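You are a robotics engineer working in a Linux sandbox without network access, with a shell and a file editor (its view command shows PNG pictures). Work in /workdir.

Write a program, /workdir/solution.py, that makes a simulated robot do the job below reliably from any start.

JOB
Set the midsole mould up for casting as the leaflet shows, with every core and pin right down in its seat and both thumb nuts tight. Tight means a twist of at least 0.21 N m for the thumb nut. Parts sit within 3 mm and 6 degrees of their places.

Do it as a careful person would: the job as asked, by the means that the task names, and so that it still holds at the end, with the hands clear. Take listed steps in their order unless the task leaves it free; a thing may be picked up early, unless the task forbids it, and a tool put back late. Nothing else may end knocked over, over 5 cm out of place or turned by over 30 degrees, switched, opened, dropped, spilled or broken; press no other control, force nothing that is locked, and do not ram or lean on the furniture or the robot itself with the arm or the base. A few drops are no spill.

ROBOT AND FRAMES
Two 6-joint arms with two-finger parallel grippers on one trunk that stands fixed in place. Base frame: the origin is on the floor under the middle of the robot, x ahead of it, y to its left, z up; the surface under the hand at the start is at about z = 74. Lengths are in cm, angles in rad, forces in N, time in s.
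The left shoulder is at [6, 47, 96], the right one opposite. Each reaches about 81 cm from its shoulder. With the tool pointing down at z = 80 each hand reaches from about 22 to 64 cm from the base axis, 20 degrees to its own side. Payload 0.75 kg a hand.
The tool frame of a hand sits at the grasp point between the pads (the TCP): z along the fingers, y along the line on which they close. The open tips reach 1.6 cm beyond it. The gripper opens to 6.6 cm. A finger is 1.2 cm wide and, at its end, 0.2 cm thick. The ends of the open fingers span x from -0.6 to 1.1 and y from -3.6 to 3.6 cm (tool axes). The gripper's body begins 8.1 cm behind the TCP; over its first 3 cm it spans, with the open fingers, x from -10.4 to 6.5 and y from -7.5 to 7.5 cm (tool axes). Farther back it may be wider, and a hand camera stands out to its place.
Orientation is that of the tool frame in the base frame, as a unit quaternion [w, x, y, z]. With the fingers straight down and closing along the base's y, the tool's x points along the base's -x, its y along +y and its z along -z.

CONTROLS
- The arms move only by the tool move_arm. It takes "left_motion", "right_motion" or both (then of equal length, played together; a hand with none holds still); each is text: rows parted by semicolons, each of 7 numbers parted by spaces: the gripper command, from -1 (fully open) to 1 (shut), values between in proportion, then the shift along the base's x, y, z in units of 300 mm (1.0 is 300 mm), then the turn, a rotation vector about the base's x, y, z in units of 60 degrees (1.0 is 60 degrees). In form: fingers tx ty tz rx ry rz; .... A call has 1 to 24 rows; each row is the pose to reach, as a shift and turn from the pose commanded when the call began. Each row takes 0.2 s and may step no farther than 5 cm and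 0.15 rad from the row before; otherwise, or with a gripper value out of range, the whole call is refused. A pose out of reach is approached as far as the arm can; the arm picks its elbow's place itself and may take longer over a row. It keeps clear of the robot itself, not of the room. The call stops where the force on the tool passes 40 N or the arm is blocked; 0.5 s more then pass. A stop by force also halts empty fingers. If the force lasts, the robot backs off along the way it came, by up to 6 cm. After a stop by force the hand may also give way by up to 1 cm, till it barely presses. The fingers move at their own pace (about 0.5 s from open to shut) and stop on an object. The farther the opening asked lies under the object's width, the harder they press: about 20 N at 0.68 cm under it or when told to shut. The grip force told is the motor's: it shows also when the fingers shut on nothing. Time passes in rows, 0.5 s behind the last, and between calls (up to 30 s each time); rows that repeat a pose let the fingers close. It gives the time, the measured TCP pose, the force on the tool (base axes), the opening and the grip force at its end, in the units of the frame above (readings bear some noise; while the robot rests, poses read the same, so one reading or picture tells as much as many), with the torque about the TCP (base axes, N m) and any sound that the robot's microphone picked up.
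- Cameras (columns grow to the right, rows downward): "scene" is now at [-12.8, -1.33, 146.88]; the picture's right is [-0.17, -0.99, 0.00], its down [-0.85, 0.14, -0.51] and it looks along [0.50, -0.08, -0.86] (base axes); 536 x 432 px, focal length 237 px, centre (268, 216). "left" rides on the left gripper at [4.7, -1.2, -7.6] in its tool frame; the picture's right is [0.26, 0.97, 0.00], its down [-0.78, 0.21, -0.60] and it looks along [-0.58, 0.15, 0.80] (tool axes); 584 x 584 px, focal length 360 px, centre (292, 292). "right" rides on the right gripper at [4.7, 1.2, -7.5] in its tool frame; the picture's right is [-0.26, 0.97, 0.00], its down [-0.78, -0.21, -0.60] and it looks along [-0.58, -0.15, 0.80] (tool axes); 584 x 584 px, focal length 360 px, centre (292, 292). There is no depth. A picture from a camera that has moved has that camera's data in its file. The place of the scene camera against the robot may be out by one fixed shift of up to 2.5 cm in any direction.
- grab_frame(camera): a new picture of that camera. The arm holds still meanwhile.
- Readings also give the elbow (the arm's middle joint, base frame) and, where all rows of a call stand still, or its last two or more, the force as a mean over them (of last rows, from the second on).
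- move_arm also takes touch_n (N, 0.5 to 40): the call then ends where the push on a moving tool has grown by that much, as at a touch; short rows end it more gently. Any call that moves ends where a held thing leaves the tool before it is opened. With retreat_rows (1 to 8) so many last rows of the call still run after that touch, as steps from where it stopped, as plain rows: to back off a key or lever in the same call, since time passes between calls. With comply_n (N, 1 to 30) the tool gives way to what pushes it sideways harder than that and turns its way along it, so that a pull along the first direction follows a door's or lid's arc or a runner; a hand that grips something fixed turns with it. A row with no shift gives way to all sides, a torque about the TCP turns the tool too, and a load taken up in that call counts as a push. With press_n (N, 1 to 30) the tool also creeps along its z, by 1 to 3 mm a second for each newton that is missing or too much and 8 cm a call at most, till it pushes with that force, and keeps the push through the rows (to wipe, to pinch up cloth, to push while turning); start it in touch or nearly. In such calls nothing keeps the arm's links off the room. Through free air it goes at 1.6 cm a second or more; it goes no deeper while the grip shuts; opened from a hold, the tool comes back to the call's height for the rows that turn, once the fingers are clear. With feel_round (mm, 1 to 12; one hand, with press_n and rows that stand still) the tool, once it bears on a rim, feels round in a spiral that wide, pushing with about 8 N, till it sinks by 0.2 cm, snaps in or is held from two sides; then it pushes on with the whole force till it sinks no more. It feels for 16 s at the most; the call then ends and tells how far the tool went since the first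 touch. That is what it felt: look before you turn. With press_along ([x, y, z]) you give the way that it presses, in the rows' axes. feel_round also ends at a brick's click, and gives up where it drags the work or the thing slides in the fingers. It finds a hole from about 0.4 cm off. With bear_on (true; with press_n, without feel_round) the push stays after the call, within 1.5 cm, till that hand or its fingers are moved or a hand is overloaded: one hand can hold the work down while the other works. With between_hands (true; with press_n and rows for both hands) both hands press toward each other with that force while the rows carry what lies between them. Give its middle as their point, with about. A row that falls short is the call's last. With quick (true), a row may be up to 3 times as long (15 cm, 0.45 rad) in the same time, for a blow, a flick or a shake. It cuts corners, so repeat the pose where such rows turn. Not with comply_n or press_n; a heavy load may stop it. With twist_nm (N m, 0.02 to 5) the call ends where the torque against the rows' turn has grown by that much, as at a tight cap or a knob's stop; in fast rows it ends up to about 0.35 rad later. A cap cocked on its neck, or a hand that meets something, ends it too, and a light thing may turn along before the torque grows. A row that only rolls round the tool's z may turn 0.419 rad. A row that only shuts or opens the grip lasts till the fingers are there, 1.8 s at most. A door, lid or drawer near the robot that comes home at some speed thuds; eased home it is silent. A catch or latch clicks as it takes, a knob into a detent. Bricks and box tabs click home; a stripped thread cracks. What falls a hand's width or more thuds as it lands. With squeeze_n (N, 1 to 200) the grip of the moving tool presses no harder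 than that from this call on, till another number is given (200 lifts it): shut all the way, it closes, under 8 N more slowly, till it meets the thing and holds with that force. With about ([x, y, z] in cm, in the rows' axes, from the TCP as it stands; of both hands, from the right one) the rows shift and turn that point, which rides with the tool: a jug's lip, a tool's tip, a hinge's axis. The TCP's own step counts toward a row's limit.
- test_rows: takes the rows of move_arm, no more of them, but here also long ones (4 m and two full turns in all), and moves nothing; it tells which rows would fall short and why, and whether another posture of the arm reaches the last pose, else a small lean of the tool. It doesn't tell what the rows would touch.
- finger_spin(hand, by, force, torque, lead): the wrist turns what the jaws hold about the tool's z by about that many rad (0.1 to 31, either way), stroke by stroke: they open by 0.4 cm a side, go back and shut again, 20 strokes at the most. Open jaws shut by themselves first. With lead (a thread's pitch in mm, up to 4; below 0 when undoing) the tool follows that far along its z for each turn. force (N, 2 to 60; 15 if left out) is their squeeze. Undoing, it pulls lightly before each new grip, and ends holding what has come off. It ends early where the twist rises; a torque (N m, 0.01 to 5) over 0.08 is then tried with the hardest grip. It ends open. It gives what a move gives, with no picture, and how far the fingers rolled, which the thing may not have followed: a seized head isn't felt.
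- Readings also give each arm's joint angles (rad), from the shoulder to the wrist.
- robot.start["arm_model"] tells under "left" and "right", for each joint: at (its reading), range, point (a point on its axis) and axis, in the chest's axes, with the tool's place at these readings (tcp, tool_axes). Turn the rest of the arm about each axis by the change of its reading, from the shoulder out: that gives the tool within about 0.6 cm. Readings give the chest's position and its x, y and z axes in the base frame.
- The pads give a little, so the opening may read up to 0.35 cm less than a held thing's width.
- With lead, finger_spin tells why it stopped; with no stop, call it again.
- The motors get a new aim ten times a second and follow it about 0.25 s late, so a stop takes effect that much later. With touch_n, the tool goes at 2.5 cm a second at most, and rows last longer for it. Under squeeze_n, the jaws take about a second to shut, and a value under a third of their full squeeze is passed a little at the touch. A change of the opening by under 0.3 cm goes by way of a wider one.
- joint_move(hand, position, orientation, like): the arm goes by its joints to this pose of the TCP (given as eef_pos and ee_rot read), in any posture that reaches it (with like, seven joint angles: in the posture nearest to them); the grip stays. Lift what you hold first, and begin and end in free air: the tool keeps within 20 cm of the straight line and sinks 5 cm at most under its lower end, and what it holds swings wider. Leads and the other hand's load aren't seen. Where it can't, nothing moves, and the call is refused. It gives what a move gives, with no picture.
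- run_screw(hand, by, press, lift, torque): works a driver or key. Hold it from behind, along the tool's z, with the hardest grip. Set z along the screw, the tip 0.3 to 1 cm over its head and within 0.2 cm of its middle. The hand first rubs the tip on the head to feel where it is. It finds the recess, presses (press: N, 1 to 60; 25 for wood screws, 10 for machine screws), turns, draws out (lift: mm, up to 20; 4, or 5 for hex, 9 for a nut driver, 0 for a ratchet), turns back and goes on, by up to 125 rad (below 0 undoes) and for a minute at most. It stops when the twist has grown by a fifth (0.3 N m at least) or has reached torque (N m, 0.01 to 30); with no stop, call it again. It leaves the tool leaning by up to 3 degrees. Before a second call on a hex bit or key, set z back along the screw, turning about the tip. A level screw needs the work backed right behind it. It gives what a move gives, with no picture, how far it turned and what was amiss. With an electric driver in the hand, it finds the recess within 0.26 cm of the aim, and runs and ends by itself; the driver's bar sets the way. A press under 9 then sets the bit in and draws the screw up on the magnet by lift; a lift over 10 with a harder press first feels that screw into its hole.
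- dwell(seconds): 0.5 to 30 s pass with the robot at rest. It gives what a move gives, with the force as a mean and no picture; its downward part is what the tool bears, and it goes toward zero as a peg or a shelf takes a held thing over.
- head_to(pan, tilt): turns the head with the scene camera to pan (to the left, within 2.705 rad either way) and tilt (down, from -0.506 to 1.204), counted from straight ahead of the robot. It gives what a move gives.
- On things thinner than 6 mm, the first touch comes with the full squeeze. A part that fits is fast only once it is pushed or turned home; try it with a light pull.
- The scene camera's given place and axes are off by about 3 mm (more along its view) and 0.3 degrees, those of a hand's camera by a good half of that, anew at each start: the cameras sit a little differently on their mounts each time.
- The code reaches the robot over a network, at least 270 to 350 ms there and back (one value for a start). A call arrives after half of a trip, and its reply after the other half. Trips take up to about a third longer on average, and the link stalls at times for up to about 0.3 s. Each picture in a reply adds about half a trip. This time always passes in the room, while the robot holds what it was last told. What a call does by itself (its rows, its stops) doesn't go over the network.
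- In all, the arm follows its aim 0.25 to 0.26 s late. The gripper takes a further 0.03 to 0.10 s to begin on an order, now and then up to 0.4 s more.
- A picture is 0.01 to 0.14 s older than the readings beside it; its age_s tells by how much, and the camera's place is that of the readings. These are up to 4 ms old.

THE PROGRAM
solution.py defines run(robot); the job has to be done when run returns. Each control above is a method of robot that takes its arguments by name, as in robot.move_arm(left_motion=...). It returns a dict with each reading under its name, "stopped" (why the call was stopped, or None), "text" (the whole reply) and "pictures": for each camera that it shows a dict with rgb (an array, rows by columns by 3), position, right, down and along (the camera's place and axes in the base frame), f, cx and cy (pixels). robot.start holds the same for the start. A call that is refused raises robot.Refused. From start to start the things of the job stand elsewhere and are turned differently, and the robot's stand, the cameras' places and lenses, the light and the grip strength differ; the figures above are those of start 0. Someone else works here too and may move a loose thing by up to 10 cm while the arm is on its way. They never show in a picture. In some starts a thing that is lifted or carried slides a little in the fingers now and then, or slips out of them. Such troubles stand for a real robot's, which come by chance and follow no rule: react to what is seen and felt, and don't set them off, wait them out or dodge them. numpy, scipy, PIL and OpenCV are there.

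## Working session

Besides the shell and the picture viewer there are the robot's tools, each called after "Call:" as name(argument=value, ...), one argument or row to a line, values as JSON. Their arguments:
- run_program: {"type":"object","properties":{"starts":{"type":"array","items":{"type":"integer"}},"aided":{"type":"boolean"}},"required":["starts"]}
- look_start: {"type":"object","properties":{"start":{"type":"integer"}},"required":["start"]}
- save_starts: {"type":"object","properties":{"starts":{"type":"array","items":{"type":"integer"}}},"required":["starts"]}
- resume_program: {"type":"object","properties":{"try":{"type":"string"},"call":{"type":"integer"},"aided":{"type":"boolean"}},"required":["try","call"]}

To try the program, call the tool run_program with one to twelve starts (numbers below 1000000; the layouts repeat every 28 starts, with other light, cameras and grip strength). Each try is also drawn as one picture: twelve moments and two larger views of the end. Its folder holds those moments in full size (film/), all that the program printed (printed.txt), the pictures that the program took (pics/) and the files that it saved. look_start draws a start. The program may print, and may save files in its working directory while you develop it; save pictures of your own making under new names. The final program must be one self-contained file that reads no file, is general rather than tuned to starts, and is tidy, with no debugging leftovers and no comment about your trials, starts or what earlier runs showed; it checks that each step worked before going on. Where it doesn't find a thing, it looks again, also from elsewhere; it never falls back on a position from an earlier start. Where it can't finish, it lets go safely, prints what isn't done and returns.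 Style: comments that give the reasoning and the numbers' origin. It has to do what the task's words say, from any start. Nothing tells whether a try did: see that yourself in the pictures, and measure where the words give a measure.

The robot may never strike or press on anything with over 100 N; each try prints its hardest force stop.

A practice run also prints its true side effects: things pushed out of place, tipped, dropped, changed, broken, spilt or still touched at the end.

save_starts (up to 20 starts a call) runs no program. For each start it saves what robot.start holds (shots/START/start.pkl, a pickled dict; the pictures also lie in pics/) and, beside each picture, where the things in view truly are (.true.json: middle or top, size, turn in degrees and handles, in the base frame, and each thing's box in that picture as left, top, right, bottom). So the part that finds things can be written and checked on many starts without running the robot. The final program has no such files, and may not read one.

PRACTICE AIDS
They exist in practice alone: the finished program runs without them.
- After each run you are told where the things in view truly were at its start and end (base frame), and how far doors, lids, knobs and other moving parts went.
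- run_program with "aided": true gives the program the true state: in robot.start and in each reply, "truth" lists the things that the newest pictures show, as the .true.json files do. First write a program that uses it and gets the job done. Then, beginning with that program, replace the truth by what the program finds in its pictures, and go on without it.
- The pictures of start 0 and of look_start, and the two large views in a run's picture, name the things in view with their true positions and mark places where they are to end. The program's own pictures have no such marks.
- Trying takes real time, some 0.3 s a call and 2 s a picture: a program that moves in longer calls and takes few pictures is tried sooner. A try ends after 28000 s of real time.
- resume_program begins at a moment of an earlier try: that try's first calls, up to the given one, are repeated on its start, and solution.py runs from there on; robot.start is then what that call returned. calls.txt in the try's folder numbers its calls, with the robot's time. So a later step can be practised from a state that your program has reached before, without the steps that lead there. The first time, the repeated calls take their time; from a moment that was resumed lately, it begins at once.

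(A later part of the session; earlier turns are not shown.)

Call:
run_program(
  starts=[31,32,33,37,122,39,41,42,43,44,47,49],
  aided=true,
)

```text
start 31: the program ran to its end; ended at 2002 s after 858 calls; force stops 0; side effects: none; picture: runs/029_start31/film.png
truly, at the start (base frame, cm): core pin middle [46.8, -28.4, 76.0], turned -90.0 degrees; core pin middle [51.2, -28.4, 76.0], turned -90.0 degrees; core pin middle [46.8, -32.2, 76.0], turned -90.0 degrees; core pin middle [51.2, -32.2, 76.0], turned -90.0 degrees; core pin middle [46.8, -36.0, 76.0], turned -90.0 degrees; core pin middle [51.2, -36.0, 76.0], turned -90.0 degrees; sprue bush middle [40.5, -30.8, 75.1], turned -175.0 degrees; guide pin middle [51.2, -39.8, 77.0], turned -90.0 degrees; guide pin middle [46.8, -43.6, 77.0], turned -90.0 degrees; guide pin middle [51.2, -43.6, 77.0], turned -90.0 degrees; heel core middle [35.1, -23.4, 75.1], turned -94.0 degrees; ball core middle [33.0, -32.3, 75.1], turned -104.0 degrees; arch core middle [28.1, -24.0, 74.6], turned -92.0 degrees; cover plate middle [35.6, 7.1, 75.6], turned 81.0 degrees; thumb nut middle [48.8, 26.5, 74.7], turned 88.0 degrees; thumb nut middle [48.7, 15.8, 74.7], turned 178.0 degrees
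truly, at the end (base frame, cm): core pin middle [46.2, -11.8, 78.2], turned -79.0 degrees; core pin middle [50.3, -2.0, 78.2], turned -56.0 degrees; core pin middle [46.1, -7.7, 78.2], turned -18.0 degrees; core pin middle [50.7, -7.6, 78.2], turned -23.0 degrees; core pin middle [51.1, -11.8, 78.2], turned -57.0 degrees; core pin middle [46.6, -2.0, 78.2], turned -23.0 degrees; sprue bush middle [48.9, -13.7, 79.0], turned 163.0 degrees; guide pin middle [44.6, -15.2, 78.2], turned 109.0 degrees; ball core middle [48.5, -9.9, 77.5], turned -89.0 degrees; cover plate middle [48.6, -7.1, 79.4], turned -90.0 degrees; thumb nut middle [48.5, 4.6, 79.3], turned 145.0 degrees; thumb nut middle [48.5, -18.6, 79.3], turned 131.0 degrees; right outsole middle [52.5, 66.5, 75.5], turned -93.0 degrees
practice: put it back
stopped in row 9 (right hand): the held thing left the tool; the commanded pose is now the measured one
practice: put it back
calls 858 cpu 95 setbacks 1

start 32: the program ran to its end; ended at 1871 s after 836 calls; force stops 0; side effects: none; picture: runs/029_start32/film.png
truly, at the start (base frame, cm): core pin middle [46.8, -28.4, 76.0], turned -90.0 degrees; core pin middle [46.8, -32.2, 76.0], turned -90.0 degrees; core pin middle [46.8, -36.0, 76.0], turned -90.0 degrees; core pin middle [51.2, -36.0, 76.0], turned -90.0 degrees; sprue bush middle [56.0, -11.7, 75.1], turned -97.0 degrees; guide pin middle [51.2, -39.8, 77.0], turned -90.0 degrees; guide pin middle [46.8, -43.6, 77.0], turned -90.0 degrees; guide pin middle [51.2, -43.6, 77.0], turned -90.0 degrees; heel core middle [37.7, -24.0, 75.1], turned -116.0 degrees; ball core middle [30.1, -26.9, 75.1], turned 153.0 degrees; arch core middle [41.0, -42.0, 74.6], turned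 -54.0 degrees; cover plate middle [33.5, 8.2, 75.6], turned 85.0 degrees; thumb nut middle [46.4, 15.4, 74.7], turned 11.0 degrees; thumb nut middle [59.5, 15.8, 74.7], turned -18.0 degrees; leaflet middle [69.2, -14.4, 87.3], turned -92.0 degrees
truly, at the end (base frame, cm): core pin middle [46.2, -11.8, 78.2], turned -56.0 degrees; core pin middle [50.4, -2.0, 78.2], turned -1.0 degrees; core pin middle [46.6, -2.1, 78.2], turned -9.0 degrees; core pin middle [50.7, -7.7, 78.2], turned 15.0 degrees; guide pin middle [44.6, -15.2, 78.2], turned -49.0 degrees; heel core middle [48.5, -1.9, 77.5], turned 91.0 degrees; ball core middle [48.4, -10.0, 77.5], turned -89.0 degrees; cover plate middle [48.6, -7.1, 79.4], turned -90.0 degrees; thumb nut middle [48.5, 4.6, 79.3], turned 22.0 degrees; thumb nut middle [48.5, -18.6, 79.3], turned -34.0 degrees; right outsole middle [52.5, 66.5, 75.5], turned -93.0 degrees
practice: put it back
practice: put it back
calls 836 cpu 84 setbacks 0

start 33: the program ran to its end; ended at 2107 s after 931 calls; force stops 0; side effects: none; picture: runs/029_start33/film.png
truly, at the start (base frame, cm): core pin middle [51.8, -28.4, 76.0], turned -90.0 degrees; core pin middle [56.2, -28.4, 76.0], turned -90.0 degrees; core pin middle [51.8, -32.2, 76.0], turned -90.0 degrees; core pin middle [56.2, -32.2, 76.0], turned -90.0 degrees; core pin middle [51.8, -36.0, 76.0], turned -90.0 degrees; core pin middle [56.2, -36.0, 76.0], turned -90.0 degrees; sprue bush middle [61.9, -17.7, 75.1], turned -70.0 degrees; guide pin middle [56.2, -39.8, 77.0], turned -90.0 degrees; guide pin middle [56.2, -43.6, 77.0], turned -90.0 degrees; heel core middle [44.4, -31.9, 75.1], turned -162.0 degrees; ball core middle [41.4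, -23.3, 75.1], turned 4.0 degrees; arch core middle [45.6, -27.6, 74.6], turned -1.0 degrees; cover plate middle [38.3, -0.7, 75.6], turned -91.0 degrees; thumb nut middle [58.0, 11.5, 74.7], turned 27.0 degrees; thumb nut middle [57.0, 20.4, 74.7], turned 16.0 degrees
truly, at the end (base frame, cm): core pin middle [56.1, -11.7, 78.2], turned -61.0 degrees; core pin middle [55.3, -2.0, 78.2], turned -22.0 degrees; core pin middle [51.2, -11.7, 78.2], turned -66.0 degrees; core pin middle [55.7, -7.7, 78.2], turned -55.0 degrees; core pin middle [51.1, -7.6, 78.2], turned -33.0 degrees; core pin middle [51.6, -2.0, 78.2], turned -40.0 degrees; guide pin middle [49.6, -15.2, 78.2], turned -74.0 degrees; ball core middle [53.5, -9.9, 77.5], turned 92.0 degrees; cover plate middle [53.6, -7.0, 79.4], turned -90.0 degrees; thumb nut middle [53.5, 4.6, 79.3], turned 29.0 degrees; thumb nut middle [53.5, -18.6, 79.3], turned -22.0 degrees
the heel core is turned in its seat
practice: put it back
practice: put it back
calls 931 cpu 97 setbacks 1

start 37: the program ran to its end; ended at 1914 s after 831 calls; force stops 0; side effects: none; picture: runs/029_start37/film.png
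truly, at the start (base frame, cm): core pin middle [46.8, -36.0, 76.0], turned -90.0 degrees; core pin middle [51.2, -36.0, 76.0], turned -90.0 degrees; sprue bush middle [55.9, -46.9, 75.1], turned 103.0 degrees; guide pin middle [51.2, -39.8, 77.0], turned -90.0 degrees; guide pin middle [46.8, -43.6, 77.0], turned -90.0 degrees; guide pin middle [51.2, -43.6, 77.0], turned -90.0 degrees; heel core middle [40.7, -30.5, 75.1], turned -55.0 degrees; ball core middle [32.8, -31.6, 75.1], turned -84.0 degrees; arch core middle [41.4, -35.8, 74.6], turned -45.0 degrees; cover plate middle [33.7, -1.4, 75.6], turned -96.0 degrees; thumb nut middle [52.8, 23.0, 74.7], turned 117.0 degrees; thumb nut middle [50.2, 15.9, 74.7], turned 66.0 degrees; leaflet middle [68.6, -7.9, 87.3], turned -95.0 degrees
truly, at the end (base frame, cm): core pin middle [46.1, -7.7, 78.2], turned -44.0 degrees; core pin middle [50.3, -2.0, 78.2], turned 3.0 degrees; core pin middle [51.1, -11.7, 78.2], turned -47.0 degrees; core pin middle [46.6, -2.0, 78.2], turned 3.0 degrees; core pin middle [46.2, -11.7, 78.2], turned -57.0 degrees; core pin middle [50.7, -7.7, 78.2], turned 12.0 degrees; sprue bush middle [48.9, -13.7, 79.0], turned 109.0 degrees; guide pin middle [44.6, -15.3, 78.2], turned -41.0 degrees; ball core middle [48.5, -9.9, 77.5], turned 90.0 degrees; cover plate middle [48.6, -7.1, 79.4], turned -90.0 degrees; thumb nut middle [48.5, 4.6, 79.3], turned 129.0 degrees; thumb nut middle [48.5, -18.6, 79.3], turned 41.0 degrees; right outsole middle [52.5, 66.5, 75.5], turned -93.0 degrees
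stopped in row 9 (right hand): the held thing left the tool; the commanded pose is now the measured one
practice: put it back
practice: put it back
calls 831 cpu 120 setbacks 1

start 122: the program ran to its end; ended at 1833 s after 810 calls; force stops 0; side effects: none; picture: runs/029_start122/film.png
truly, at the start (base frame, cm): core pin middle [46.8, -32.2, 76.0], turned -90.0 degrees; core pin middle [51.2, -32.2, 76.0], turned -90.0 degrees; core pin middle [46.8, -36.0, 76.0], turned -90.0 degrees; core pin middle [51.2, -36.0, 76.0], turned -90.0 degrees; sprue bush middle [59.4, -16.1, 75.1], turned -155.0 degrees; guide pin middle [51.2, -39.8, 77.0], turned -90.0 degrees; guide pin middle [46.8, -43.6, 77.0], turned -90.0 degrees; guide pin middle [51.2, -43.6, 77.0], turned -90.0 degrees; heel core middle [35.4, -23.9, 75.1], turned -67.0 degrees; ball core middle [30.4, -28.6, 75.1], turned -81.0 degrees; arch core middle [43.1, -42.2, 74.6], turned -73.0 degrees; cover plate middle [32.3, -4.4, 75.6], turned -88.0 degrees; thumb nut middle [39.9, 21.6, 74.7], turned 103.0 degrees; thumb nut middle [58.5, 23.3, 74.7], turned 175.0 degrees; leaflet middle [73.4, -6.9, 87.3], turned -90.0 degrees
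truly, at the end (base frame, cm): core pin middle [51.1, -11.7, 78.2], turned -57.0 degrees; core pin middle [50.3, -2.0, 78.2], turned 2.0 degrees; core pin middle [46.1, -7.6, 78.2], turned -10.0 degrees; core pin middle [46.6, -2.1, 78.2], turned 8.0 degrees; core pin middle [46.2, -11.7, 78.2], turned -43.0 degrees; core pin middle [50.7, -7.7, 78.2], turned 13.0 degrees; sprue bush middle [48.9, -13.8, 79.0], turned 180.0 degrees; guide pin middle [44.6, -15.3, 78.2], turned -42.0 degrees; ball core middle [48.4, -10.0, 77.5], turned -89.0 degrees; cover plate middle [48.6, -7.1, 79.4], turned -90.0 degrees; thumb nut middle [48.5, 4.6, 79.3], turned 75.0 degrees; thumb nut middle [48.5, -18.6, 79.3], turned 127.0 degrees; right outsole middle [52.5, 66.5, 75.5], turned -93.0 degrees
practice: put it back
practice: put it back
calls 810 cpu 88 setbacks 0

start 39: the program ran to its end; ended at 2300 s after 1043 calls; force stops 0; side effects: none; picture: runs/029_start39/film.png
truly, at the start (base frame, cm): core pin middle [56.8, -36.0, 76.0], turned -90.0 degrees; core pin middle [61.2, -36.0, 76.0], turned -90.0 degrees; sprue bush middle [46.8, -44.4, 75.1], turned -150.0 degrees; guide pin middle [61.2, -39.8, 77.0], turned -90.0 degrees; guide pin middle [56.8, -43.6, 77.0], turned -90.0 degrees; guide pin middle [61.2, -43.6, 77.0], turned -90.0 degrees; heel core middle [46.0, -21.1, 75.1], turned 154.0 degrees; ball core middle [47.6, -34.6, 75.1], turned -114.0 degrees; arch core middle [41.3, -35.3, 74.6], turned -63.0 degrees; cover plate middle [44.5, -2.8, 75.6], turned -92.0 degrees; thumb nut middle [51.0, 25.1, 74.7], turned 158.0 degrees; thumb nut middle [55.4, 17.2, 74.7], turned 77.0 degrees
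truly, at the end (base frame, cm): core pin middle [60.3, -2.0, 78.2], turned 67.0 degrees; guide pin middle [54.6, 0.8, 78.2], turned -88.0 degrees; guide pin middle [62.4, 0.8, 78.2], turned -121.0 degrees; heel core middle [58.5, -1.9, 77.5], turned -91.0 degrees; ball core middle [58.4, -9.9, 77.5], turned 91.0 degrees; cover plate middle [58.5, -7.1, 79.4], turned -90.0 degrees; thumb nut middle [58.5, -18.6, 79.3], turned 125.0 degrees; thumb nut middle [58.5, 4.6, 79.3], turned 30.0 degrees
practice: put it back
practice: put it back
the fingers didn't close on the core pin
the fingers didn't close on the core pin
the right arm didn't get where it was sent
calls 1043 cpu 120 setbacks 3

start 41: the program ran to its end; ended at 1947 s after 895 calls; force stops 0; side effects: none; picture: runs/029_start41/film.png
truly, at the start (base frame, cm): core pin middle [46.8, -32.2, 76.0], turned -90.0 degrees; core pin middle [51.2, -32.2, 76.0], turned -90.0 degrees; core pin middle [46.8, -36.0, 76.0], turned -90.0 degrees; core pin middle [51.2, -36.0, 76.0], turned -90.0 degrees; sprue bush middle [39.3, -23.3, 75.1], turned 38.0 degrees; guide pin middle [51.2, -39.8, 77.0], turned -90.0 degrees; guide pin middle [46.8, -43.6, 77.0], turned -90.0 degrees; guide pin middle [51.2, -43.6, 77.0], turned -90.0 degrees; heel core middle [30.5, -26.7, 75.1], turned 28.0 degrees; ball core middle [41.8, -29.5, 75.1], turned 178.0 degrees; arch core middle [35.5, -35.2, 74.6], turned -91.0 degrees; cover plate middle [33.0, -0.2, 75.6], turned -86.0 degrees; thumb nut middle [53.6, 13.1, 74.7], turned -90.0 degrees; thumb nut middle [54.4, 19.9, 74.7], turned 165.0 degrees; leaflet middle [71.6, -8.4, 87.3], turned -90.0 degrees
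truly, at the end (base frame, cm): core pin middle [46.2, -11.7, 78.2], turned -79.0 degrees; core pin middle [50.3, -2.1, 78.2], turned -22.0 degrees; core pin middle [46.1, -7.7, 78.2], turned -33.0 degrees; core pin middle [46.6, -2.0, 78.2], turned -10.0 degrees; core pin middle [50.7, -7.7, 78.2], turned -9.0 degrees; guide pin middle [44.6, -15.2, 78.2], turned -50.0 degrees; guide pin middle [44.6, 0.8, 78.2], turned -44.0 degrees; heel core middle [48.5, -1.8, 77.5], turned 90.0 degrees; ball core middle [48.6, -9.9, 77.5], turned -90.0 degrees; cover plate middle [48.6, -7.1, 79.4], turned -90.0 degrees; thumb nut middle [48.5, 4.6, 79.3], turned -105.0 degrees; thumb nut middle [48.5, -18.6, 79.3], turned 114.0 degrees; right outsole middle [52.5, 66.5, 75.5], turned -93.0 degrees
practice: put it back
the fingers didn't close on the thumb nut
practice: put it back
calls 895 cpu 97 setbacks 1

start 42: the program ran to its end; ended at 2020 s after 856 calls; force stops 0; side effects: none; picture: runs/029_start42/film.png
truly, at the start (base frame, cm): core pin middle [51.8, -28.4, 76.0], turned -90.0 degrees; core pin middle [56.2, -28.4, 76.0], turned -90.0 degrees; core pin middle [51.8, -32.2, 76.0], turned -90.0 degrees; core pin middle [56.2, -32.2, 76.0], turned -90.0 degrees; core pin middle [51.8, -36.0, 76.0], turned -90.0 degrees; core pin middle [56.2, -36.0, 76.0], turned -90.0 degrees; sprue bush middle [64.3, -36.6, 75.1], turned -65.0 degrees; guide pin middle [56.2, -39.8, 77.0], turned -90.0 degrees; guide pin middle [51.8, -43.6, 77.0], turned -90.0 degrees; guide pin middle [56.2, -43.6, 77.0], turned -90.0 degrees; heel core middle [37.4, -20.1, 75.1], turned -86.0 degrees; ball core middle [37.2, -28.6, 75.1], turned 13.0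 degrees; arch core middle [44.1, -28.0, 74.6], turned 42.0 degrees; cover plate middle [38.1, 0.0, 75.6], turned -84.0 degrees; thumb nut middle [59.5, 15.1, 74.7], turned -54.0 degrees; thumb nut middle [58.7, 22.9, 74.7], turned -39.0 degrees
truly, at the end (base frame, cm): core pin middle [51.1, -7.5, 78.2], turned -54.0 degrees; core pin middle [55.3, -2.0, 78.2], turned -25.0 degrees; core pin middle [56.1, -11.6, 78.2], turned -72.0 degrees; core pin middle [51.6, -2.0, 78.2], turned 10.0 degrees; core pin middle [51.2, -11.8, 78.2], turned -52.0 degrees; core pin middle [55.7, -7.5, 78.2], turned -55.0 degrees; sprue bush middle [53.8, -13.6, 79.0], turned -81.0 degrees; guide pin middle [49.6, 0.8, 78.2], turned -80.0 degrees; guide pin middle [49.6, -15.2, 78.2], turned -69.0 degrees; heel core middle [53.5, -1.9, 77.5], turned 88.0 degrees; cover plate middle [53.6, -7.0, 79.4], turned -90.0 degrees; thumb nut middle [53.5, 4.6, 79.3], turned -47.0 degrees; thumb nut middle [53.5, -18.6, 79.3], turned -74.0 degrees
practice: put it back
the guide pin doesn't go in
practice: put it back
calls 856 cpu 93 setbacks 1

start 43: the program ran to its end; ended at 1848 s after 779 calls; force stops 0; side effects: none; picture: runs/029_start43/film.png
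truly, at the start (base frame, cm): core pin middle [44.8, -23.2, 74.6], turned -92.0 degrees; core pin middle [51.2, -28.4, 76.0], turned -90.0 degrees; core pin middle [46.8, -32.2, 76.0], turned -90.0 degrees; core pin middle [51.2, -32.2, 76.0], turned -90.0 degrees; core pin middle [46.8, -36.0, 76.0], turned -90.0 degrees; core pin middle [51.2, -36.0, 76.0], turned -90.0 degrees; sprue bush middle [41.3, -28.4, 75.1], turned 93.0 degrees; guide pin middle [51.2, -39.8, 77.0], turned -90.0 degrees; guide pin middle [46.8, -43.6, 77.0], turned -90.0 degrees; guide pin middle [51.2, -43.6, 77.0], turned -90.0 degrees; heel core middle [37.4, -21.7, 75.1], turned 172.0 degrees; ball core middle [31.5, -32.1, 75.1], turned -87.0 degrees; arch core middle [32.1, -22.4, 74.6], turned -115.0 degrees; cover plate middle [33.6, -1.8, 75.6], turned -85.0 degrees; thumb nut middle [37.3, 17.2, 74.7], turned 96.0 degrees; thumb nut middle [49.9, 18.4, 74.7], turned 135.0 degrees
truly, at the end (base frame, cm): core pin middle [46.2, -11.7, 78.2], turned 101.0 degrees; core pin middle [50.7, -7.7, 78.2], turned -131.0 degrees; core pin middle [46.1, -7.7, 78.2], turned -40.0 degrees; core pin middle [50.3, -2.1, 78.2], turned -63.0 degrees; core pin middle [51.1, -11.7, 78.2], turned -78.0 degrees; core pin middle [46.6, -2.1, 78.2], turned -33.0 degrees; sprue bush middle [48.9, -13.7, 79.0], turned 70.0 degrees; guide pin middle [44.6, -15.2, 78.2], turned -53.0 degrees; heel core middle [48.6, -1.8, 77.5], turned -90.0 degrees; ball core middle [48.4, -9.9, 77.5], turned -89.0 degrees; cover plate middle [48.6, -7.1, 79.4], turned -90.0 degrees; thumb nut middle [48.5, 4.6, 79.3], turned 67.0 degrees; thumb nut middle [48.5, -18.6, 79.3], turned 101.0 degrees; right outsole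 middle [52.5, 66.5, 75.5], turned -93.0 degrees
practice: put it back
practice: put it back
calls 779 cpu 105 setbacks 0

start 44: the program ran to its end; ended at 1841 s after 799 calls; force stops 0; side effects: none; picture: runs/029_start44/film.png
truly, at the start (base frame, cm): core pin middle [46.8, -36.0, 76.0], turned -90.0 degrees; core pin middle [51.2, -36.0, 76.0], turned -90.0 degrees; guide pin middle [51.2, -39.8, 77.0], turned -90.0 degrees; guide pin middle [46.8, -43.6, 77.0], turned -90.0 degrees; guide pin middle [51.2, -43.6, 77.0], turned -90.0 degrees; heel core middle [33.6, -8.6, 75.1], turned -86.0 degrees; ball core middle [27.6, -17.8, 75.1], turned -32.0 degrees; arch core middle [35.0, -36.2, 74.6], turned 107.0 degrees; cover plate middle [33.6, 11.3, 75.6], turned -91.0 degrees; thumb nut middle [43.2, 14.4, 74.7], turned 147.0 degrees; thumb nut middle [57.2, 12.3, 74.7], turned -80.0 degrees
truly, at the end (base frame, cm): core pin middle [46.1, -7.6, 78.2], turned -44.0 degrees; core pin middle [50.3, -2.1, 78.2], turned 3.0 degrees; core pin middle [51.1, -11.8, 78.2], turned -57.0 degrees; core pin middle [46.6, -2.0, 78.2], turned 0.0 degrees; core pin middle [46.2, -11.7, 78.2], turned -66.0 degrees; core pin middle [50.7, -7.6, 78.2], turned 12.0 degrees; sprue bush middle [48.9, -13.7, 79.0], turned -69.0 degrees; guide pin middle [44.6, -15.3, 78.2], turned -45.0 degrees; ball core middle [48.4, -9.9, 77.5], turned 90.0 degrees; cover plate middle [48.6, -7.1, 79.4], turned -90.0 degrees; thumb nut middle [48.5, 4.6, 79.3], turned 158.0 degrees; thumb nut middle [48.5, -18.6, 79.3], turned -107.0 degrees; right outsole middle [52.5, 66.5, 75.5], turned -93.0 degrees
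practice: put it back
practice: put it back
calls 799 cpu 77 setbacks 0

start 47: the program ran to its end; ended at 2335 s after 1058 calls; force stops 0; side effects: none; picture: runs/029_start47/film.png
truly, at the start (base frame, cm): core pin middle [56.8, -36.0, 76.0], turned -90.0 degrees; core pin middle [61.2, -36.0, 76.0], turned -90.0 degrees; sprue bush middle [49.1, -35.1, 75.1], turned 12.0 degrees; guide pin middle [61.2, -39.8, 77.0], turned -90.0 degrees; guide pin middle [56.8, -43.6, 77.0], turned -90.0 degrees; guide pin middle [61.2, -43.6, 77.0], turned -90.0 degrees; heel core middle [47.8, -29.5, 75.1], turned -105.0 degrees; ball core middle [39.0, -15.0, 75.1], turned -149.0 degrees; arch core middle [42.2, -33.4, 74.6], turned -82.0 degrees; cover plate middle [43.7, 3.8, 75.6], turned -93.0 degrees; thumb nut middle [54.2, 13.8, 74.7], turned -13.0 degrees; thumb nut middle [66.0, 25.8, 74.7], turned -76.0 degrees
truly, at the end (base frame, cm): core pin middle [60.4, -2.1, 78.2], turned -175.0 degrees; guide pin middle [54.6, 0.8, 78.2], turned -11.0 degrees; guide pin middle [62.4, 0.7, 78.2], turned -157.0 degrees; heel core middle [58.5, -1.9, 77.5], turned -92.0 degrees; ball core middle [58.4, -10.0, 77.5], turned 91.0 degrees; cover plate middle [58.6, -7.1, 79.4], turned -90.0 degrees; thumb nut middle [58.5, 4.6, 79.3], turned -54.0 degrees; thumb nut middle [58.5, -18.6, 79.3], turned -113.0 degrees
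the arch core isn't where it was
practice: put it back
practice: put it back
calls 1058 cpu 109 setbacks 1

start 49: the program ran to its end; ended at 2211 s after 963 calls; force stops 0; side effects: none; picture: runs/029_start49/film.png
truly, at the start (base frame, cm): core pin middle [42.3, -22.6, 75.0], turned 30.0 degrees; core pin middle [51.2, -28.4, 76.0], turned -90.0 degrees; core pin middle [46.8, -32.2, 76.0], turned -90.0 degrees; core pin middle [51.2, -32.2, 76.0], turned -90.0 degrees; core pin middle [46.8, -36.0, 76.0], turned -90.0 degrees; core pin middle [51.2, -36.0, 76.0], turned -90.0 degrees; sprue bush middle [61.5, -8.8, 75.1], turned -25.0 degrees; guide pin middle [51.2, -39.8, 77.0], turned -90.0 degrees; guide pin middle [46.8, -43.6, 77.0], turned -90.0 degrees; guide pin middle [51.2, -43.6, 77.0], turned -90.0 degrees; heel core middle [29.8, -28.0, 75.1], turned -143.0 degrees; ball core middle [34.7, -17.6, 75.1], turned -107.0 degrees; arch core middle [40.0, -36.0, 74.6], turned -67.0 degrees; cover plate middle [34.1, 2.0, 75.6], turned 79.0 degrees; thumb nut middle [37.8, 19.6, 74.7], turned -92.0 degrees; thumb nut middle [48.0, 31.7, 74.7], turned -62.0 degrees
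truly, at the end (base frame, cm): core pin middle [46.1, -11.7, 78.2], turned -126.0 degrees; core pin middle [50.6, -7.7, 78.2], turned -63.0 degrees; core pin middle [51.1, -11.8, 78.2], turned -55.0 degrees; core pin middle [50.3, -2.0, 78.2], turned 15.0 degrees; core pin middle [46.0, -7.7, 78.2], turned -52.0 degrees; core pin middle [46.5, -2.0, 78.2], turned -43.0 degrees; sprue bush middle [48.8, -13.7, 79.0], turned 11.0 degrees; guide pin middle [44.6, -15.2, 78.2], turned -76.0 degrees; heel core middle [48.5, -1.8, 77.5], turned 91.0 degrees; ball core middle [48.4, -9.9, 77.5], turned -90.0 degrees; cover plate middle [48.5, -7.0, 79.4], turned -90.0 degrees; thumb nut middle [48.5, 4.6, 79.3], turned -23.0 degrees; thumb nut middle [48.5, -18.6, 79.3], turned -124.0 degrees; right outsole middle [52.5, 66.5, 75.5], turned -93.0 degrees
practice: put it back
practice: put it back
the core pin doesn't go in
the core pin isn't where it was
calls 963 cpu 122 setbacks 2
```

```bash
cd /workdir; cat > dev/ctx.sh <<'E'
#!/bin/bash
# ctx.sh RUN before after : context round each setback
grep -v -E "learn|mouth" runs/$1/trace.txt | sed -E 's/ +/ /g' | cut -c1-150 | grep -B$2 -A$3 -E "${4:-SETBACK}"
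E
chmod +x dev/ctx.sh; dev/ctx.sh 029_start31 6 22; echo ======; dev/ctx.sh 029_start37 5 20; echo =====; dev/ctx.sh 029_start41 8 12
```

```text
 203 0 measure guide pin True 0.91/60 moved [ 0.2 -0.1 0.1] at [ 47.1 -42.4 74.8] yaw 5.9+-17.2 TRUE [46.8, -43.6, 77.0] y-90 t0
 205 0 measure guide pin True 0.90/59 moved [-0.3 0.1 0.1] at [ 47.1 -42.4 74.8] yaw -1.1+-17.2 TRUE [46.8, -43.6, 77.0] y-90 t0
 207 470 settle [-0.3 -0.5 1.1] -> [-0.3 -0.5 1.1] 0 F [ 1.8 -0.1 2.6]
 208 472 shut 1.08 22.0
 210 0 load 0.84/55 vs grip [ 0.6 -0.1 -0.5] lean 2.0 yaw -0.4 TRUE [46.9, -43.6, 80.2] y-89 t1
 210 0 insert at [ 8.2 -3.9 -1.8]
 211 478 SETBACK in send : stopped in row 9 (right hand): the held thing left the tool; the commanded pose is now the measured one
 211 478 recover
 213 481 views of [ 48.2 -36.7 78.6] (14, [(0.7, -0.9), (0.3, 0.0), (0.7, 0.9)])
 219 0 make_out guide pin [ 48.2 -36.7 78.6] views [215, 217, 219]
 219 0 gone guide pin [ 48.1 -36.7 76.4]
 219 0 views of [ 48.4 -36.6 77.4] (21, [(0.4, 0.0)])
 221 0 new guide pin [ 48.5 -33. 77. ] yaw 10 lean 88 
 221 0 views of [ 48.8 -35.2 77. ] (14, [(0.7, -0.9), (0.3, 0.0), (0.7, 0.9)])
 227 0 make_out guide pin [ 48.8 -35.2 77. ] views [223, 225, 227]
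 227 0 gone guide pin [ 48.5 -33. 77. ]
 227 0 new guide pin [ 49.2 -37.4 77. ] yaw 12 lean 89 TRUE [48.6, -36.5, 77.0] y-168 t90
 227 0 TAKE guide pin right cost 4.8 tilt-0.02 az0.21 st0.0 | tilt0.20 az-0.00 st0.2 tip [0. 0. 2.2] RELAY [ 33. -20.]
 229 0 measure guide pin True 0.92/82 moved [ 0.8 -0.5 1.1] at [ 49.3 -37.4 77.1] yaw -168.3+-2.9 TRUE [48.6, -36.5, 77.0] y-168 t90
 231 530 settle [ 1.1 0.3 -0. ] -> [-0.9 0. -0.2] 1 F [ 2.4 0.5 -0.6]
 232 532 shut 4.3 21.6
 234 0 load 0.94/66 vs grip [ 0.2 -0.1 -0.3] lean 89.5 yaw -167.9 TRUE [48.8, -36.4, 79.2] y-161 t90
 234 0 lay
 236 0 load 0.85/59 vs grip [ 0.1 0. -0.2] lean 90.3 yaw 179.7 TRUE [32.7, -19.4, 76.4] y178 t91
 237 545 push [2.4 0.7 2.1] goal z 74.25 F [-2.3 -3.7 6.2] w 4.3 TRUE [32.9, -19.2, 74.6] y177 t91
 239 549 TAKE guide pin right cost 6.2 tilt-0.52 az1.57 st0.1 | tilt1.05 az-0.79 st0.7 tip [0. 0. 3.3] 
 241 0 measure guide pin True 0.85/75 moved [-1.9 0.4 -0.9] at [ 33. -20.1 74.5] yaw 90.3+-5.7 TRUE [32.9, -19.2, 74.6] y180 t90
 244 561 settle [1. 0.4 0.6] -> [-0.3 -0.1 -0.2] 2 F [-2. -4.9 3.2]
 245 562 shut 1.06 22.2
======
 49 0 measure ball core True 0.82/59 moved [ 2.6 1.5 -0.2] at [ 32.2 -30.6 74. ] yaw -84.2+-0.1 TRUE [32.8, -31.6, 75.1] y-84 t0
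 50 128 settle [-0.2 -0.2 -0.2] -> [-0.2 -0.2 -0.2] 0 F [-0.8 0.7 2.8]
 51 130 shut 2.65 24.1
 53 0 load 0.91/58 vs grip [ 0. 0.2 -0.3] lean 1.0 yaw -84.6 TRUE [32.4, -31.8, 77.3] y-84 t1
 53 0 insert at [ 2.9 0. -1.4]
 54 136 SETBACK in send : stopped in row 9 (right hand): the held thing left the tool; the commanded pose is now the measured one
 54 136 recover
 56 140 views of [ 32.8 -29.4 75.2] (17, [(0.8, 0.0)])
 58 0 gone ball core [ 32.7 -29.4 74.1]
 58 0 new ball core [ 36.7 -28.2 74. ] yaw -20 lean 0 TRUE [37.5, -29.1, 75.1] y-41 t180
 58 0 views of [ 36.7 -28.2 76.2] (10.5, [(0.8, -1.2), (0.8, -0.4), (0.8, 0.4), (0.8, 1.2)])
 60 0 measure ball core True 0.88/77 moved [1.7 0.6 0.3] at [ 36.9 -28.2 74. ] yaw -37.6+-17.2 TRUE [37.5, -29.1, 75.1] y-41 t180
 60 0 oval -40.9 dist 10.0 slant 0.76 az -52 TRUE [37.5, -29.1, 75.1] y-41 t180
 60 0 gone something brass [ 58.5 -48.4 74. ]
 60 0 new something brass [ 58.5 -49. 74. ] yaw 0 lean 0 
 62 0 measure ball core True 0.94/83 moved [-1. -0.1 0.1] at [ 36.8 -28.2 74. ] yaw -34.7+-17.2 TRUE [37.5, -29.1, 75.1] y-41 t180
 62 0 oval -43.4 dist 13.7 slant 0.75 az -10 TRUE [37.5, -29.1, 75.1] y-41 t180
 64 0 measure ball core True 0.95/81 moved [-1.1 -0.4 0.1] at [ 36.7 -28.2 74.1] yaw -36.3+-17.2 TRUE [37.5, -29.1, 75.1] y-41 t180
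 64 0 oval -36.9 dist 13.7 slant 0.71 az 47 TRUE [37.5, -29.1, 75.1] y-41 t180
 64 0 gone something brass [52.8 24.5 74. ]
 64 0 new something brass [52.5 24. 74. ] yaw 0 lean 0 
 66 0 measure ball core True 0.95/83 moved [ 0.2 -0.9 0.3] at [ 36.7 -28.3 74.1] yaw -40.5+-17.2 TRUE [37.5, -29.1, 75.1] y-41 t180
 66 0 oval -40.8 dist 10.2 slant 0.76 az 88 TRUE [37.5, -29.1, 75.1] y-41 t180
 66 0 TAKE ball core right cost 0.6 tilt0.17 az-0.71 st0.2 | tilt0.17 az1.56 st0.1 tip [0.1 0. 1. ] 
 69 0 measure ball core True 0.90/65 moved [ 1.8 1.8 -0.5] at [ 36.9 -28.1 74. ] yaw -40.9+-0.1 TRUE [37.5, -29.1, 75.1] y-41 t180
 69 0 gone something brass [ 58.5 -49. 74. ]
=====
 526 1133 turn w 2.77 T [ 0.03 -0.33 0.66] F [-4.6 1.7 -9.8] TRUE [48.5, 4.6, 79.3] y-105 t0
 527 1134 turn w 2.84 T [ 0.01 -0.35 0.54] F [-7.6 4.8 0.2] TRUE [48.5, 4.6, 79.3] y-105 t0
 530 0 height thumb nut -1.1 0.86/81 yaw -7.0 TRUE [48.5, 4.6, 79.3] y-105 t0
 530 0 TAKE thumb nut left cost 0.2 tilt0.26 az-0.57 st0.0 | tilt0.26 az-0.98 st0.0 tip [0.1 0. 0.7] RELAY [33. 0.]
 532 0 measure thumb nut True 0.98/92 moved [-1. -0.4 -0.2] at [56.1 18.9 74. ] yaw -29.7+-17.2 TRUE [54.4, 19.9, 74.7] y165 t0
 534 0 measure thumb nut True 0.98/94 moved [ 0.4 -0.1 -0.3] at [56.2 18.9 73.9] yaw -25.8+-17.2 TRUE [54.4, 19.9, 74.7] y165 t0
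 536 0 measure thumb nut True 0.99/95 moved [-0.1 0.2 0. ] at [56.2 18.9 74. ] yaw -26.3+-17.2 TRUE [54.4, 19.9, 74.7] y165 t0
 540 1157 settle [-0.5 -1. 0.6] -> [ 3.3 -1.8 3.2] 3 F [-5.9 3.2 0.9]
 542 1161 SETBACK in take : the fingers didn't close on the thumb nut
 542 1161 recover
 544 1165 views of [56.2 18.9 75. ] (14, [(0.7, -0.9), (0.3, 0.0), (0.7, 0.9)])
 550 0 make_out thumb nut [56.2 18.9 75. ] views [546, 548, 550]
 550 0 gone thumb nut [56.2 18.9 74. ]
 550 0 new thumb nut [56.4 18.8 74. ] yaw -3 lean 0 TRUE [54.4, 19.9, 74.7] y165 t0
 550 0 TAKE thumb nut left cost 0.2 tilt0.26 az-0.05 st0.0 | tilt0.26 az-0.98 st0.0 tip [0.1 0. 0.7] RELAY [33. 0.]
 552 0 measure thumb nut True 0.98/92 moved [-1.1 0.4 -0.2] at [56.3 18.9 74. ] yaw -2.7+-2.9 TRUE [54.4, 19.9, 74.7] y165 t0
 552 0 new something brass [75.1 39.9 74. ] yaw 0 lean 0 
 556 1205 settle [-2.6 0.8 -2. ] -> [-0.4 0.2 1. ] 3 F [ 6.7 -4.4 -2.5]
 557 1207 shut 2.84 33.1
 559 0 load 0.98/86 vs grip [0.2 0. 0.2] lean 1.0 yaw -2.1 TRUE [54.2, 19.9, 76.7] y165 t1
 559 0 lay
```

```bash
cd /workdir; dev/ctx.sh 029_start39 8 12; echo =====;  dev/ctx.sh 029_start42 0 200 "INJECTED" | sed -E 's/F \[[^]]*\]//' | awk '$1<260' | head -100
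```

```text
 858 1918 sink core pin True 7
 858 1918 inserted
 861 0 height core pin -0.2 0.98/35 yaw 114.6 TRUE [56.5, -2.0, 78.2] y-48 t0
 861 0 TAKE core pin right cost 3.1 tilt0.70 az1.56 st0.4 | tilt0.70 az1.17 st0.3 tip [0. 0. 3.] 
 864 0 measure core pin True 0.82/29 moved [-0. -0.8 0.2] at [ 60.6 -32.3 74.3] yaw 88.6+-17.2 TRUE [61.2, -32.2, 76.0] y-90 t0
 866 0 measure core pin True 0.85/30 moved [-0.2 -1. -0.1] at [ 60.6 -32.4 74.3] yaw 89.8+-17.2 TRUE [61.2, -32.2, 76.0] y-90 t0
 870 1940 settle [-1.5 -0. 1.8] -> [0.6 0.1 1. ] 3 F [ 3.2 -0.6 0.1]
 871 1942 shut 0.0 18.8
 873 1946 SETBACK in take : the fingers didn't close on the core pin
 873 1946 recover
 875 1950 TAKE core pin right cost 3.1 tilt0.70 az1.37 st0.4 | tilt0.70 az1.17 st0.3 tip [0. 0. 3.] 
 877 0 measure core pin True 0.80/29 moved [-0.4 -0.6 0.1] at [ 60.6 -36.1 74.3] yaw 75.6+-17.2 TRUE [61.2, -36.0, 76.0] y-90 t0
 877 0 gone core pin [ 60.6 -32.4 74.3]
 877 0 new something red [ 60.8 -31.6 76.4] yaw 0 lean 0 
 879 0 measure core pin True 0.87/32 moved [-0.3 -0.6 0. ] at [ 60.5 -36.1 74.3] yaw 74.0+-17.2 TRUE [61.2, -36.0, 76.0] y-90 t0
 879 0 gone something red [ 60.8 -31.6 76.4]
 879 0 new something red [ 60.9 -31.7 76.4] yaw 0 lean 0 
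 880 1958 settle [ 0.2 -0.5 0.5] -> [ 0.2 -0.5 0.5] 0 F [-3.3 0.8 1.7]
 881 1960 shut 0.0 19.1
 883 1964 SETBACK in take : the fingers didn't close on the core pin
 883 1964 recover
 885 1968 TAKE core pin right cost 3.1 tilt0.70 az1.76 st0.5 | tilt0.70 az1.17 st0.3 tip [0. 0. 3.] 
 887 0 measure core pin True 0.68/26 moved [0.1 0.2 0. ] at [ 56.3 -28.4 74.3] yaw 101.9+-17.2 TRUE [56.8, -28.4, 76.0] y-90 t0
 887 0 gone something red [ 60.9 -31.7 76.4]
 887 0 new something red [ 60.6 -31.7 76.4] yaw 0 lean 0 
 888 1974 settle [ 0. -1. -1.4] -> [ 0. -1. -1.4] 0 F [-2.1 -0.9 1.9]
 889 1976 shut 1.15 24.1
 891 0 load 0.75/38 SLID vs grip [ 2.5 -0.9 -2. ] lean 2.0 yaw 102.6 TRUE [56.4, -28.5, 79.5] y-91 t2
 891 0 insert at [ 0.6 2.2 -1.3]
 893 0 load 0.98/47 SLID vs grip [-0.8 0.8 3.7] lean 2.6 yaw 66.9 TRUE [60.7, -7.1, 81.7] y-125 t2
 895 0 load 0.98/48 vs grip [-0.1 -0. -0. ] lean 0.3 yaw 66.8 TRUE [60.5, -7.8, 81.4] y-125 t1
 896 1990 settle [ 0.4 -0.4 1.1] -> [ 0.4 -0.4 1.1] 0 F [-9. -4. 1.7]
--
 968 0 gone something red [ 60.4 -32.1 76.4]
 968 0 new core pin [ 61.8 -32.2 74.4] yaw -75 lean 21 TRUE [61.2, -32.1, 76.0] y-87 t0
 968 0 TAKE core pin right cost 2.1 tilt0.00 az2.84 st0.7 | tilt0.35 az0.58 st0.0 tip [0.1 0. 2.8] 
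 970 0 measure core pin True 0.52/20 moved [-0.8 0.8 -0. ] at [ 61.7 -32.1 74.4] yaw 161.1+-2.9 TRUE [61.2, -32.1, 76.0] y-87 t0
 973 2159 settle [2. 0.4 0.9] -> [-0.6 -0.1 -0.3] 2 F [-8.9 -2.2 1.3]
 974 2161 shut 1.19 23.4
 976 0 load 0.67/18 SLID vs grip [-7.8 0.5 4.5] lean 4.9 yaw 162.5 TRUE [61.3, -32.2, 79.5] y-89 t3
 976 0 insert at [ 4.7 -2.3 -1.3]
 978 2172 SETBACK in insert : the right arm didn't get where it was sent
 978 2172 recover
 979 2175 rack_up
 979 2175 insert at [21.3 -1.7 -3.5]
 981 0 load 0.83/19 SLID vs grip [ 0.1 0.1 -2.5] lean 4.3 yaw 21.7 TRUE [56.9, -28.2, 81.3] y130 t4
 983 0 load 0.86/21 vs grip [ 0.2 -0. -0.1] lean 0.2 yaw 22.2 TRUE [56.6, -28.4, 79.3] y131 t0
 987 2189 settle [ 1.4 -0.1 -0.1] -> [-0.3 0.2 -0.7] 3 F [ 5.8 1.6 -1.6]
 988 2191 push [-0.1 0.3 -0.7] goal z 76.15 F [5.8 1.2 0.5] w 1.15 TRUE [56.7, -28.3, 77.8] y130 t0
 989 2193 push [-0.2 0.2 -0.5] goal z 75.63 F [2.6 0.4 1.7] w 1.15 TRUE [56.7, -28.4, 77.3] y130 t1
 990 2195 push [-0.1 0.5 -0.3] goal z 75.14 F [0.2 0.8 3.2] w 1.15 TRUE [56.7, -28.4, 76.9] y130 t1
 991 2197 push [0.3 0.1 0.7] goal z 74.66 F [2.2 0.4 2.6] w 1.15 TRUE [56.7, -28.4, 76.5] y130 t1
 992 2199 push [ 0.3 -0.5 0.5] goal z 74.28 F [2.4 1.2 1.8] w 1.15 TRUE [56.7, -28.4, 76.1] y130 t1
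 992 2199 sink core pin True 5
=====
 133 0 INJECTED
 133 0 recover
 134 321 rack_up
 134 321 insert at [36.6 2.7 -3. ]
 136 0 load 0.94/77 vs grip [ 0.4 -0.1 -0.1] lean 0.3 yaw 101.1 TRUE [56.2, -43.4, 79.9] y-91 t0
 137 326 settle [0.1 0. 1.3] -> [0.1 0. 1.3] 0 
 138 328 push [-1.1 -0.3 -0.9] goal z 76.12  w 1.06 TRUE [56.1, -43.6, 78.2] y-91 t1
 139 330 push [-0.4 0.3 -0.1] goal z 75.58  w 1.06 TRUE [56.2, -43.6, 77.8] y-91 t1
 140 332 push [ 0.2 0.1 -0.9] goal z 75.13  w 1.06 TRUE [56.3, -43.6, 77.2] y-91 t1
 141 334 push [ 0.3 -0. 2.2] goal z 74.59  w 1.06 TRUE [56.3, -43.6, 77.0] y-90 t1
 141 334 sink guide pin True 4
 141 334 inserted
 145 342 TAKE guide pin right cost 1.7 tilt0.70 az1.77 st0.5 | tilt0.70 az0.79 st0.3 tip [0.5 0. 2.7] 
 147 0 measure guide pin True 0.95/72 moved [-0. -0.1 0.2] at [ 58.8 -42.8 74.8] yaw 101.7+-5.7 TRUE [56.3, -43.5, 77.0] y-90 t0
 148 348 settle [-0.4 -0.5 0.6] -> [-0.4 -0.5 0.6] 0 
 149 350 shut 1.06 22.6
 151 0 load 0.96/78 vs grip [ 0.1 -0.1 -0.3] lean 1.5 yaw 101.9 TRUE [56.2, -43.6, 80.0] y-90 t1
 151 0 insert at [-7.8 3.9 -1.8]
 154 0 load 0.84/68 vs grip [ 0.2 0.1 -0.3] lean 2.0 yaw 44.8 TRUE [57.4, 0.5, 80.7] y-147 t2
 156 0 load 0.87/70 vs grip [ 0.2 0.1 -0.3] lean 0.5 yaw 44.9 TRUE [57.3, 0.7, 80.7] y-147 t1
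 157 368 settle [-0.1 -0.1 1.6] -> [-0.1 -0.1 1.6] 0 
 158 371 push [0.7 0.5 2.3] goal z 77.54  w 1.06 TRUE [57.4, 0.8, 79.9] y-147 t1
 159 375 circle [0.6 0.7 4.2] goal z 77.47  w 1.06 TRUE [57.4, 0.8, 80.1] y-147 t1
 160 379 circle [1. 1.3 3.7] goal z 77.47  w 1.06 TRUE [57.4, 0.8, 80.0] y-147 t1
 161 384 circle [2.2 1.3 7.6] goal z 77.47  w 1.06 TRUE [57.5, 0.8, 80.4] y-147 t1
 162 389 circle [-0.5 1.1 2.8] goal z 77.47  w 1.06 TRUE [57.3, 0.8, 80.0] y-147 t1
 162 389 sink guide pin False 5
 164 0 load 0.92/75 vs grip [ 0.2 0. -0.3] lean 0.2 yaw 45.3 TRUE [57.6, 0.9, 81.4] y-147 t0
 165 393 settle [-0. -0.7 -0.7] -> [-0. -0.7 -0.7] 0 
 166 395 push [0.4 0.1 1.7] goal z 77.55  w 1.06 TRUE [57.4, 0.8, 79.9] y-147 t1
 167 400 circle [-0.6 0.6 2.5] goal z 77.42  w 1.06 TRUE [57.3, 0.7, 79.9] y-147 t1
 168 404 circle [-0.5 0.6 2.4] goal z 77.37  w 1.06 TRUE [57.3, 0.7, 79.8] y-147 t1
 169 408 circle [ 1.9 2.1 11.7] goal z 77.31  w 1.06 TRUE [57.5, 0.9, 80.7] y-147 t1
 170 413 circle [-0.1 1.9 7.2] goal z 77.31  w 1.06 TRUE [57.3, 0.9, 80.2] y-147 t1
 170 413 sink guide pin False 5
 172 0 load 0.95/77 vs grip [ 0.2 0. -0.3] lean 0.2 yaw 45.7 TRUE [57.4, 0.9, 81.0] y-147 t0
 174 420 settle [0.9 1. 3.7] -> [ 0.2 -0.1 2. ] 1 
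 175 422 push [-0.7 -0.2 -0.3] goal z 77.56  w 1.06 TRUE [57.3, 0.7, 79.7] y-147 t2
 176 424 push [1.4 0.5 7.9] goal z 77.08  w 1.06 TRUE [57.5, 0.8, 80.1] y-147 t2
 177 428 circle [0. 0.2 3. ] goal z 77.23  w 1.06 TRUE [57.3, 0.7, 79.7] y-148 t2
 178 433 circle [1.1 0.3 6.6] goal z 77.23  w 1.06 TRUE [57.4, 0.7, 80.1] y-148 t2
 179 437 circle [ 2.8 1.2 11.3] goal z 77.23  w 1.06 TRUE [57.6, 0.8, 80.5] y-148 t2
 180 442 circle [2.1 0.8 8.8] goal z 77.23  w 1.06 TRUE [57.5, 0.8, 80.3] y-148 t2
 180 442 sink guide pin False 6
 182 0 load 0.93/75 vs grip [-0. -0. -0.] lean 0.2 yaw 45.1 TRUE [57.5, 0.8, 81.4] y-148 t1
 184 449 settle [1.6 1.4 5.9] -> [ 0.1 -0.1 1.6] 1 
 185 451 push [0.8 0.1 2.3] goal z 77.54  w 1.06 TRUE [57.4, 0.8, 80.0] y-148 t2
 186 455 circle [ 0. -0.5 1.6] goal z 77.46  w 1.06 TRUE [57.3, 0.7, 79.8] y-148 t2
 187 457 push [2.2 0.4 6.6] goal z 77.17  w 1.06 TRUE [57.5, 0.8, 80.0] y-148 t2
 188 462 circle [ 0.7 -0.6 2.6] goal z 77.32  w 1.06 TRUE [57.3, 0.7, 79.8] y-148 t2
 189 466 circle [ 0.7 -0.3 2.6] goal z 77.29  w 1.06 TRUE [57.3, 0.7, 79.8] y-148 t3
 190 470 circle [1.9 0.4 8.3] goal z 77.25  w 1.06 TRUE [57.4, 0.8, 80.3] y-148 t3
 191 475 circle [0.4 0.7 5.3] goal z 77.25  w 1.06 TRUE [57.3, 0.8, 80.0] y-148 t3
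 191 475 sink guide pin False 7
 193 0 load 0.90/71 vs grip [-0. 0. -0.] lean 2.5 yaw 45.8 TRUE [57.3, 0.8, 80.8] y-148 t3
 195 0 load 0.87/69 vs grip [-0.1 -0. 0.1] lean 0.5 yaw 46.1 TRUE [57.6, 0.9, 81.7] y-147 t1
 197 484 settle [0.7 1.2 4.4] -> [-0.1 0.2 1.7] 1 
 198 487 push [-0.4 -0.3 -0.1] goal z 77.56  w 1.06 TRUE [57.3, 0.7, 79.7] y-148 t3
 199 489 push [0.7 0.8 6.9] goal z 77.10  w 1.06 TRUE [57.4, 0.8, 80.0] y-148 t3
 200 493 circle [0.1 0.6 2.8] goal z 77.25  w 1.06 TRUE [57.3, 0.7, 79.7] y-148 t3
 201 497 circle [0.6 1.4 5.5] goal z 77.23  w 1.06 TRUE [57.3, 0.8, 80.0] y-149 t3
 202 502 circle [ 0.1 -0.6 4.8] goal z 77.23  w 1.06 TRUE [57.3, 0.6, 79.9] y-150 t2
 203 506 circle [1. 0.6 6.8] goal z 77.23  w 1.06 TRUE [57.4, 0.7, 80.0] y-152 t2
 203 506 sink guide pin False 6
 204 508 SETBACK in insert : the guide pin doesn't go in
 204 508 recover
 205 510 rack_up
 205 510 insert at [36.6 2.7 -3. ]
 208 0 load 0.96/83 SLID vs grip [ 0.8 -0.2 0.7] lean 3.3 yaw 102.3 TRUE [56.2, -43.2, 80.8] y-94 t3
 210 0 load 0.93/78 vs grip [-0.1 0. 0.1] lean 0.4 yaw 102.1 TRUE [56.3, -43.6, 79.8] y-94 t1
 212 526 settle [-1.5 -0.5 -2.8] -> [ 0.2 0.2 -0.2] 1 
 213 528 push [ 0.4 -0.2 0.1] goal z 76.12  w 1.06 TRUE [56.3, -43.5, 78.3] y-94 t1
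 214 530 push [ 0.3 -0.1 0.6] goal z 75.68  w 1.06 TRUE [56.3, -43.5, 77.9] y-93 t1
 215 532 push [ 0.2 -0. 1.1] goal z 75.29  w 1.06 TRUE [56.2, -43.5, 77.6] y-93 t1
 216 534 push [ 0.3 0.1 -0.4] goal z 74.95  w 1.06 TRUE [56.2, -43.5, 77.1] y-92 t2
 217 536 push [ 0.9 -0.2 3.8] goal z 74.46  w 1.06 TRUE [56.2, -43.5, 77.0] y-92 t2
 217 536 sink guide pin True 5
 217 536 inserted
 221 543 TAKE guide pin right cost 1.7 tilt0.70 az1.77 st0.5 | tilt0.70 az0.79 st0.3 tip [0.5 0. 2.7] 
 223 0 measure guide pin True 0.93/71 moved [0. 0.2 0.4] at [ 58.8 -42.7 74.8] yaw 101.4+-5.7 TRUE [56.3, -43.6, 77.0] y-93 t0
 224 550 settle [-0.1 -0.3 0.2] -> [-0.1 -0.3 0.2] 0 
 225 551 shut 1.06 23.0
 227 0 load 0.97/79 vs grip [ 0.6 0.2 -0.3] lean 1.7 yaw 101.0 TRUE [56.3, -43.7, 79.9] y-93 t2
 227 0 insert at [-7.8 3.9 -1.8]
 230 0 load 0.90/74 vs grip [ 0.7 0.2 -0.4] lean 2.0 yaw 45.2 TRUE [57.4, 0.5, 80.8] y-149 t2
 232 0 load 0.91/75 vs grip [ 0.7 0.2 -0.4] lean 0.6 yaw 45.2 TRUE [57.4, 0.6, 80.7] y-149 t0
 237 575 settle [-1.9 0.1 0. ] -> [-1.2 -0.9 0.1] 4 
 238 578 push [1.6 1.2 4.9] goal z 77.57  w 1.06 TRUE [57.5, 0.8, 80.3] y-150 t1
 239 582 circle [0.2 0.6 1. ] goal z 77.52  w 1.06 TRUE [57.3, 0.7, 79.8] y-150 t1
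 240 584 push [0.2 0.6 1.4] goal z 77.17  w 1.06 TRUE [57.4, 0.7, 79.5] y-150 t2
 241 586 push [0.4 0.9 2.6] goal z 76.86  w 1.06 TRUE [57.4, 0.8, 79.3] y-149 t2
 242 588 push [0.4 1.2 3.1] goal z 76.67  w 1.06 TRUE [57.4, 0.8, 79.2] y-149 t2
 243 590 push [0.5 1. 2.2] goal z 76.53  w 1.06 TRUE [57.4, 0.7, 78.9] y-150 t3
 244 592 push [0.5 0.9 1.7] goal z 76.30  w 1.06 TRUE [57.3, 0.7, 78.7] y-149 t3
 245 594 push [0.6 1. 2.6] goal z 76.01  w 1.06 TRUE [57.3, 0.7, 78.5] y-149 t3
 246 596 push [0.6 1.1 2.3] goal z 75.82  w 1.06 TRUE [57.3, 0.7, 78.3] y-149 t4
 246 596 sink guide pin True 9
 246 596 inserted
 249 0 height guide pin 0.2 0.80/58 yaw 135.9 TRUE [57.4, 0.8, 78.2] y-149 t0
 249 0 TAKE guide pin right cost 0.4 tilt0.44 az0.79 st0.2 | tilt0.44 az0.79 st0.1 tip [0.3 0. 2.6] 
```

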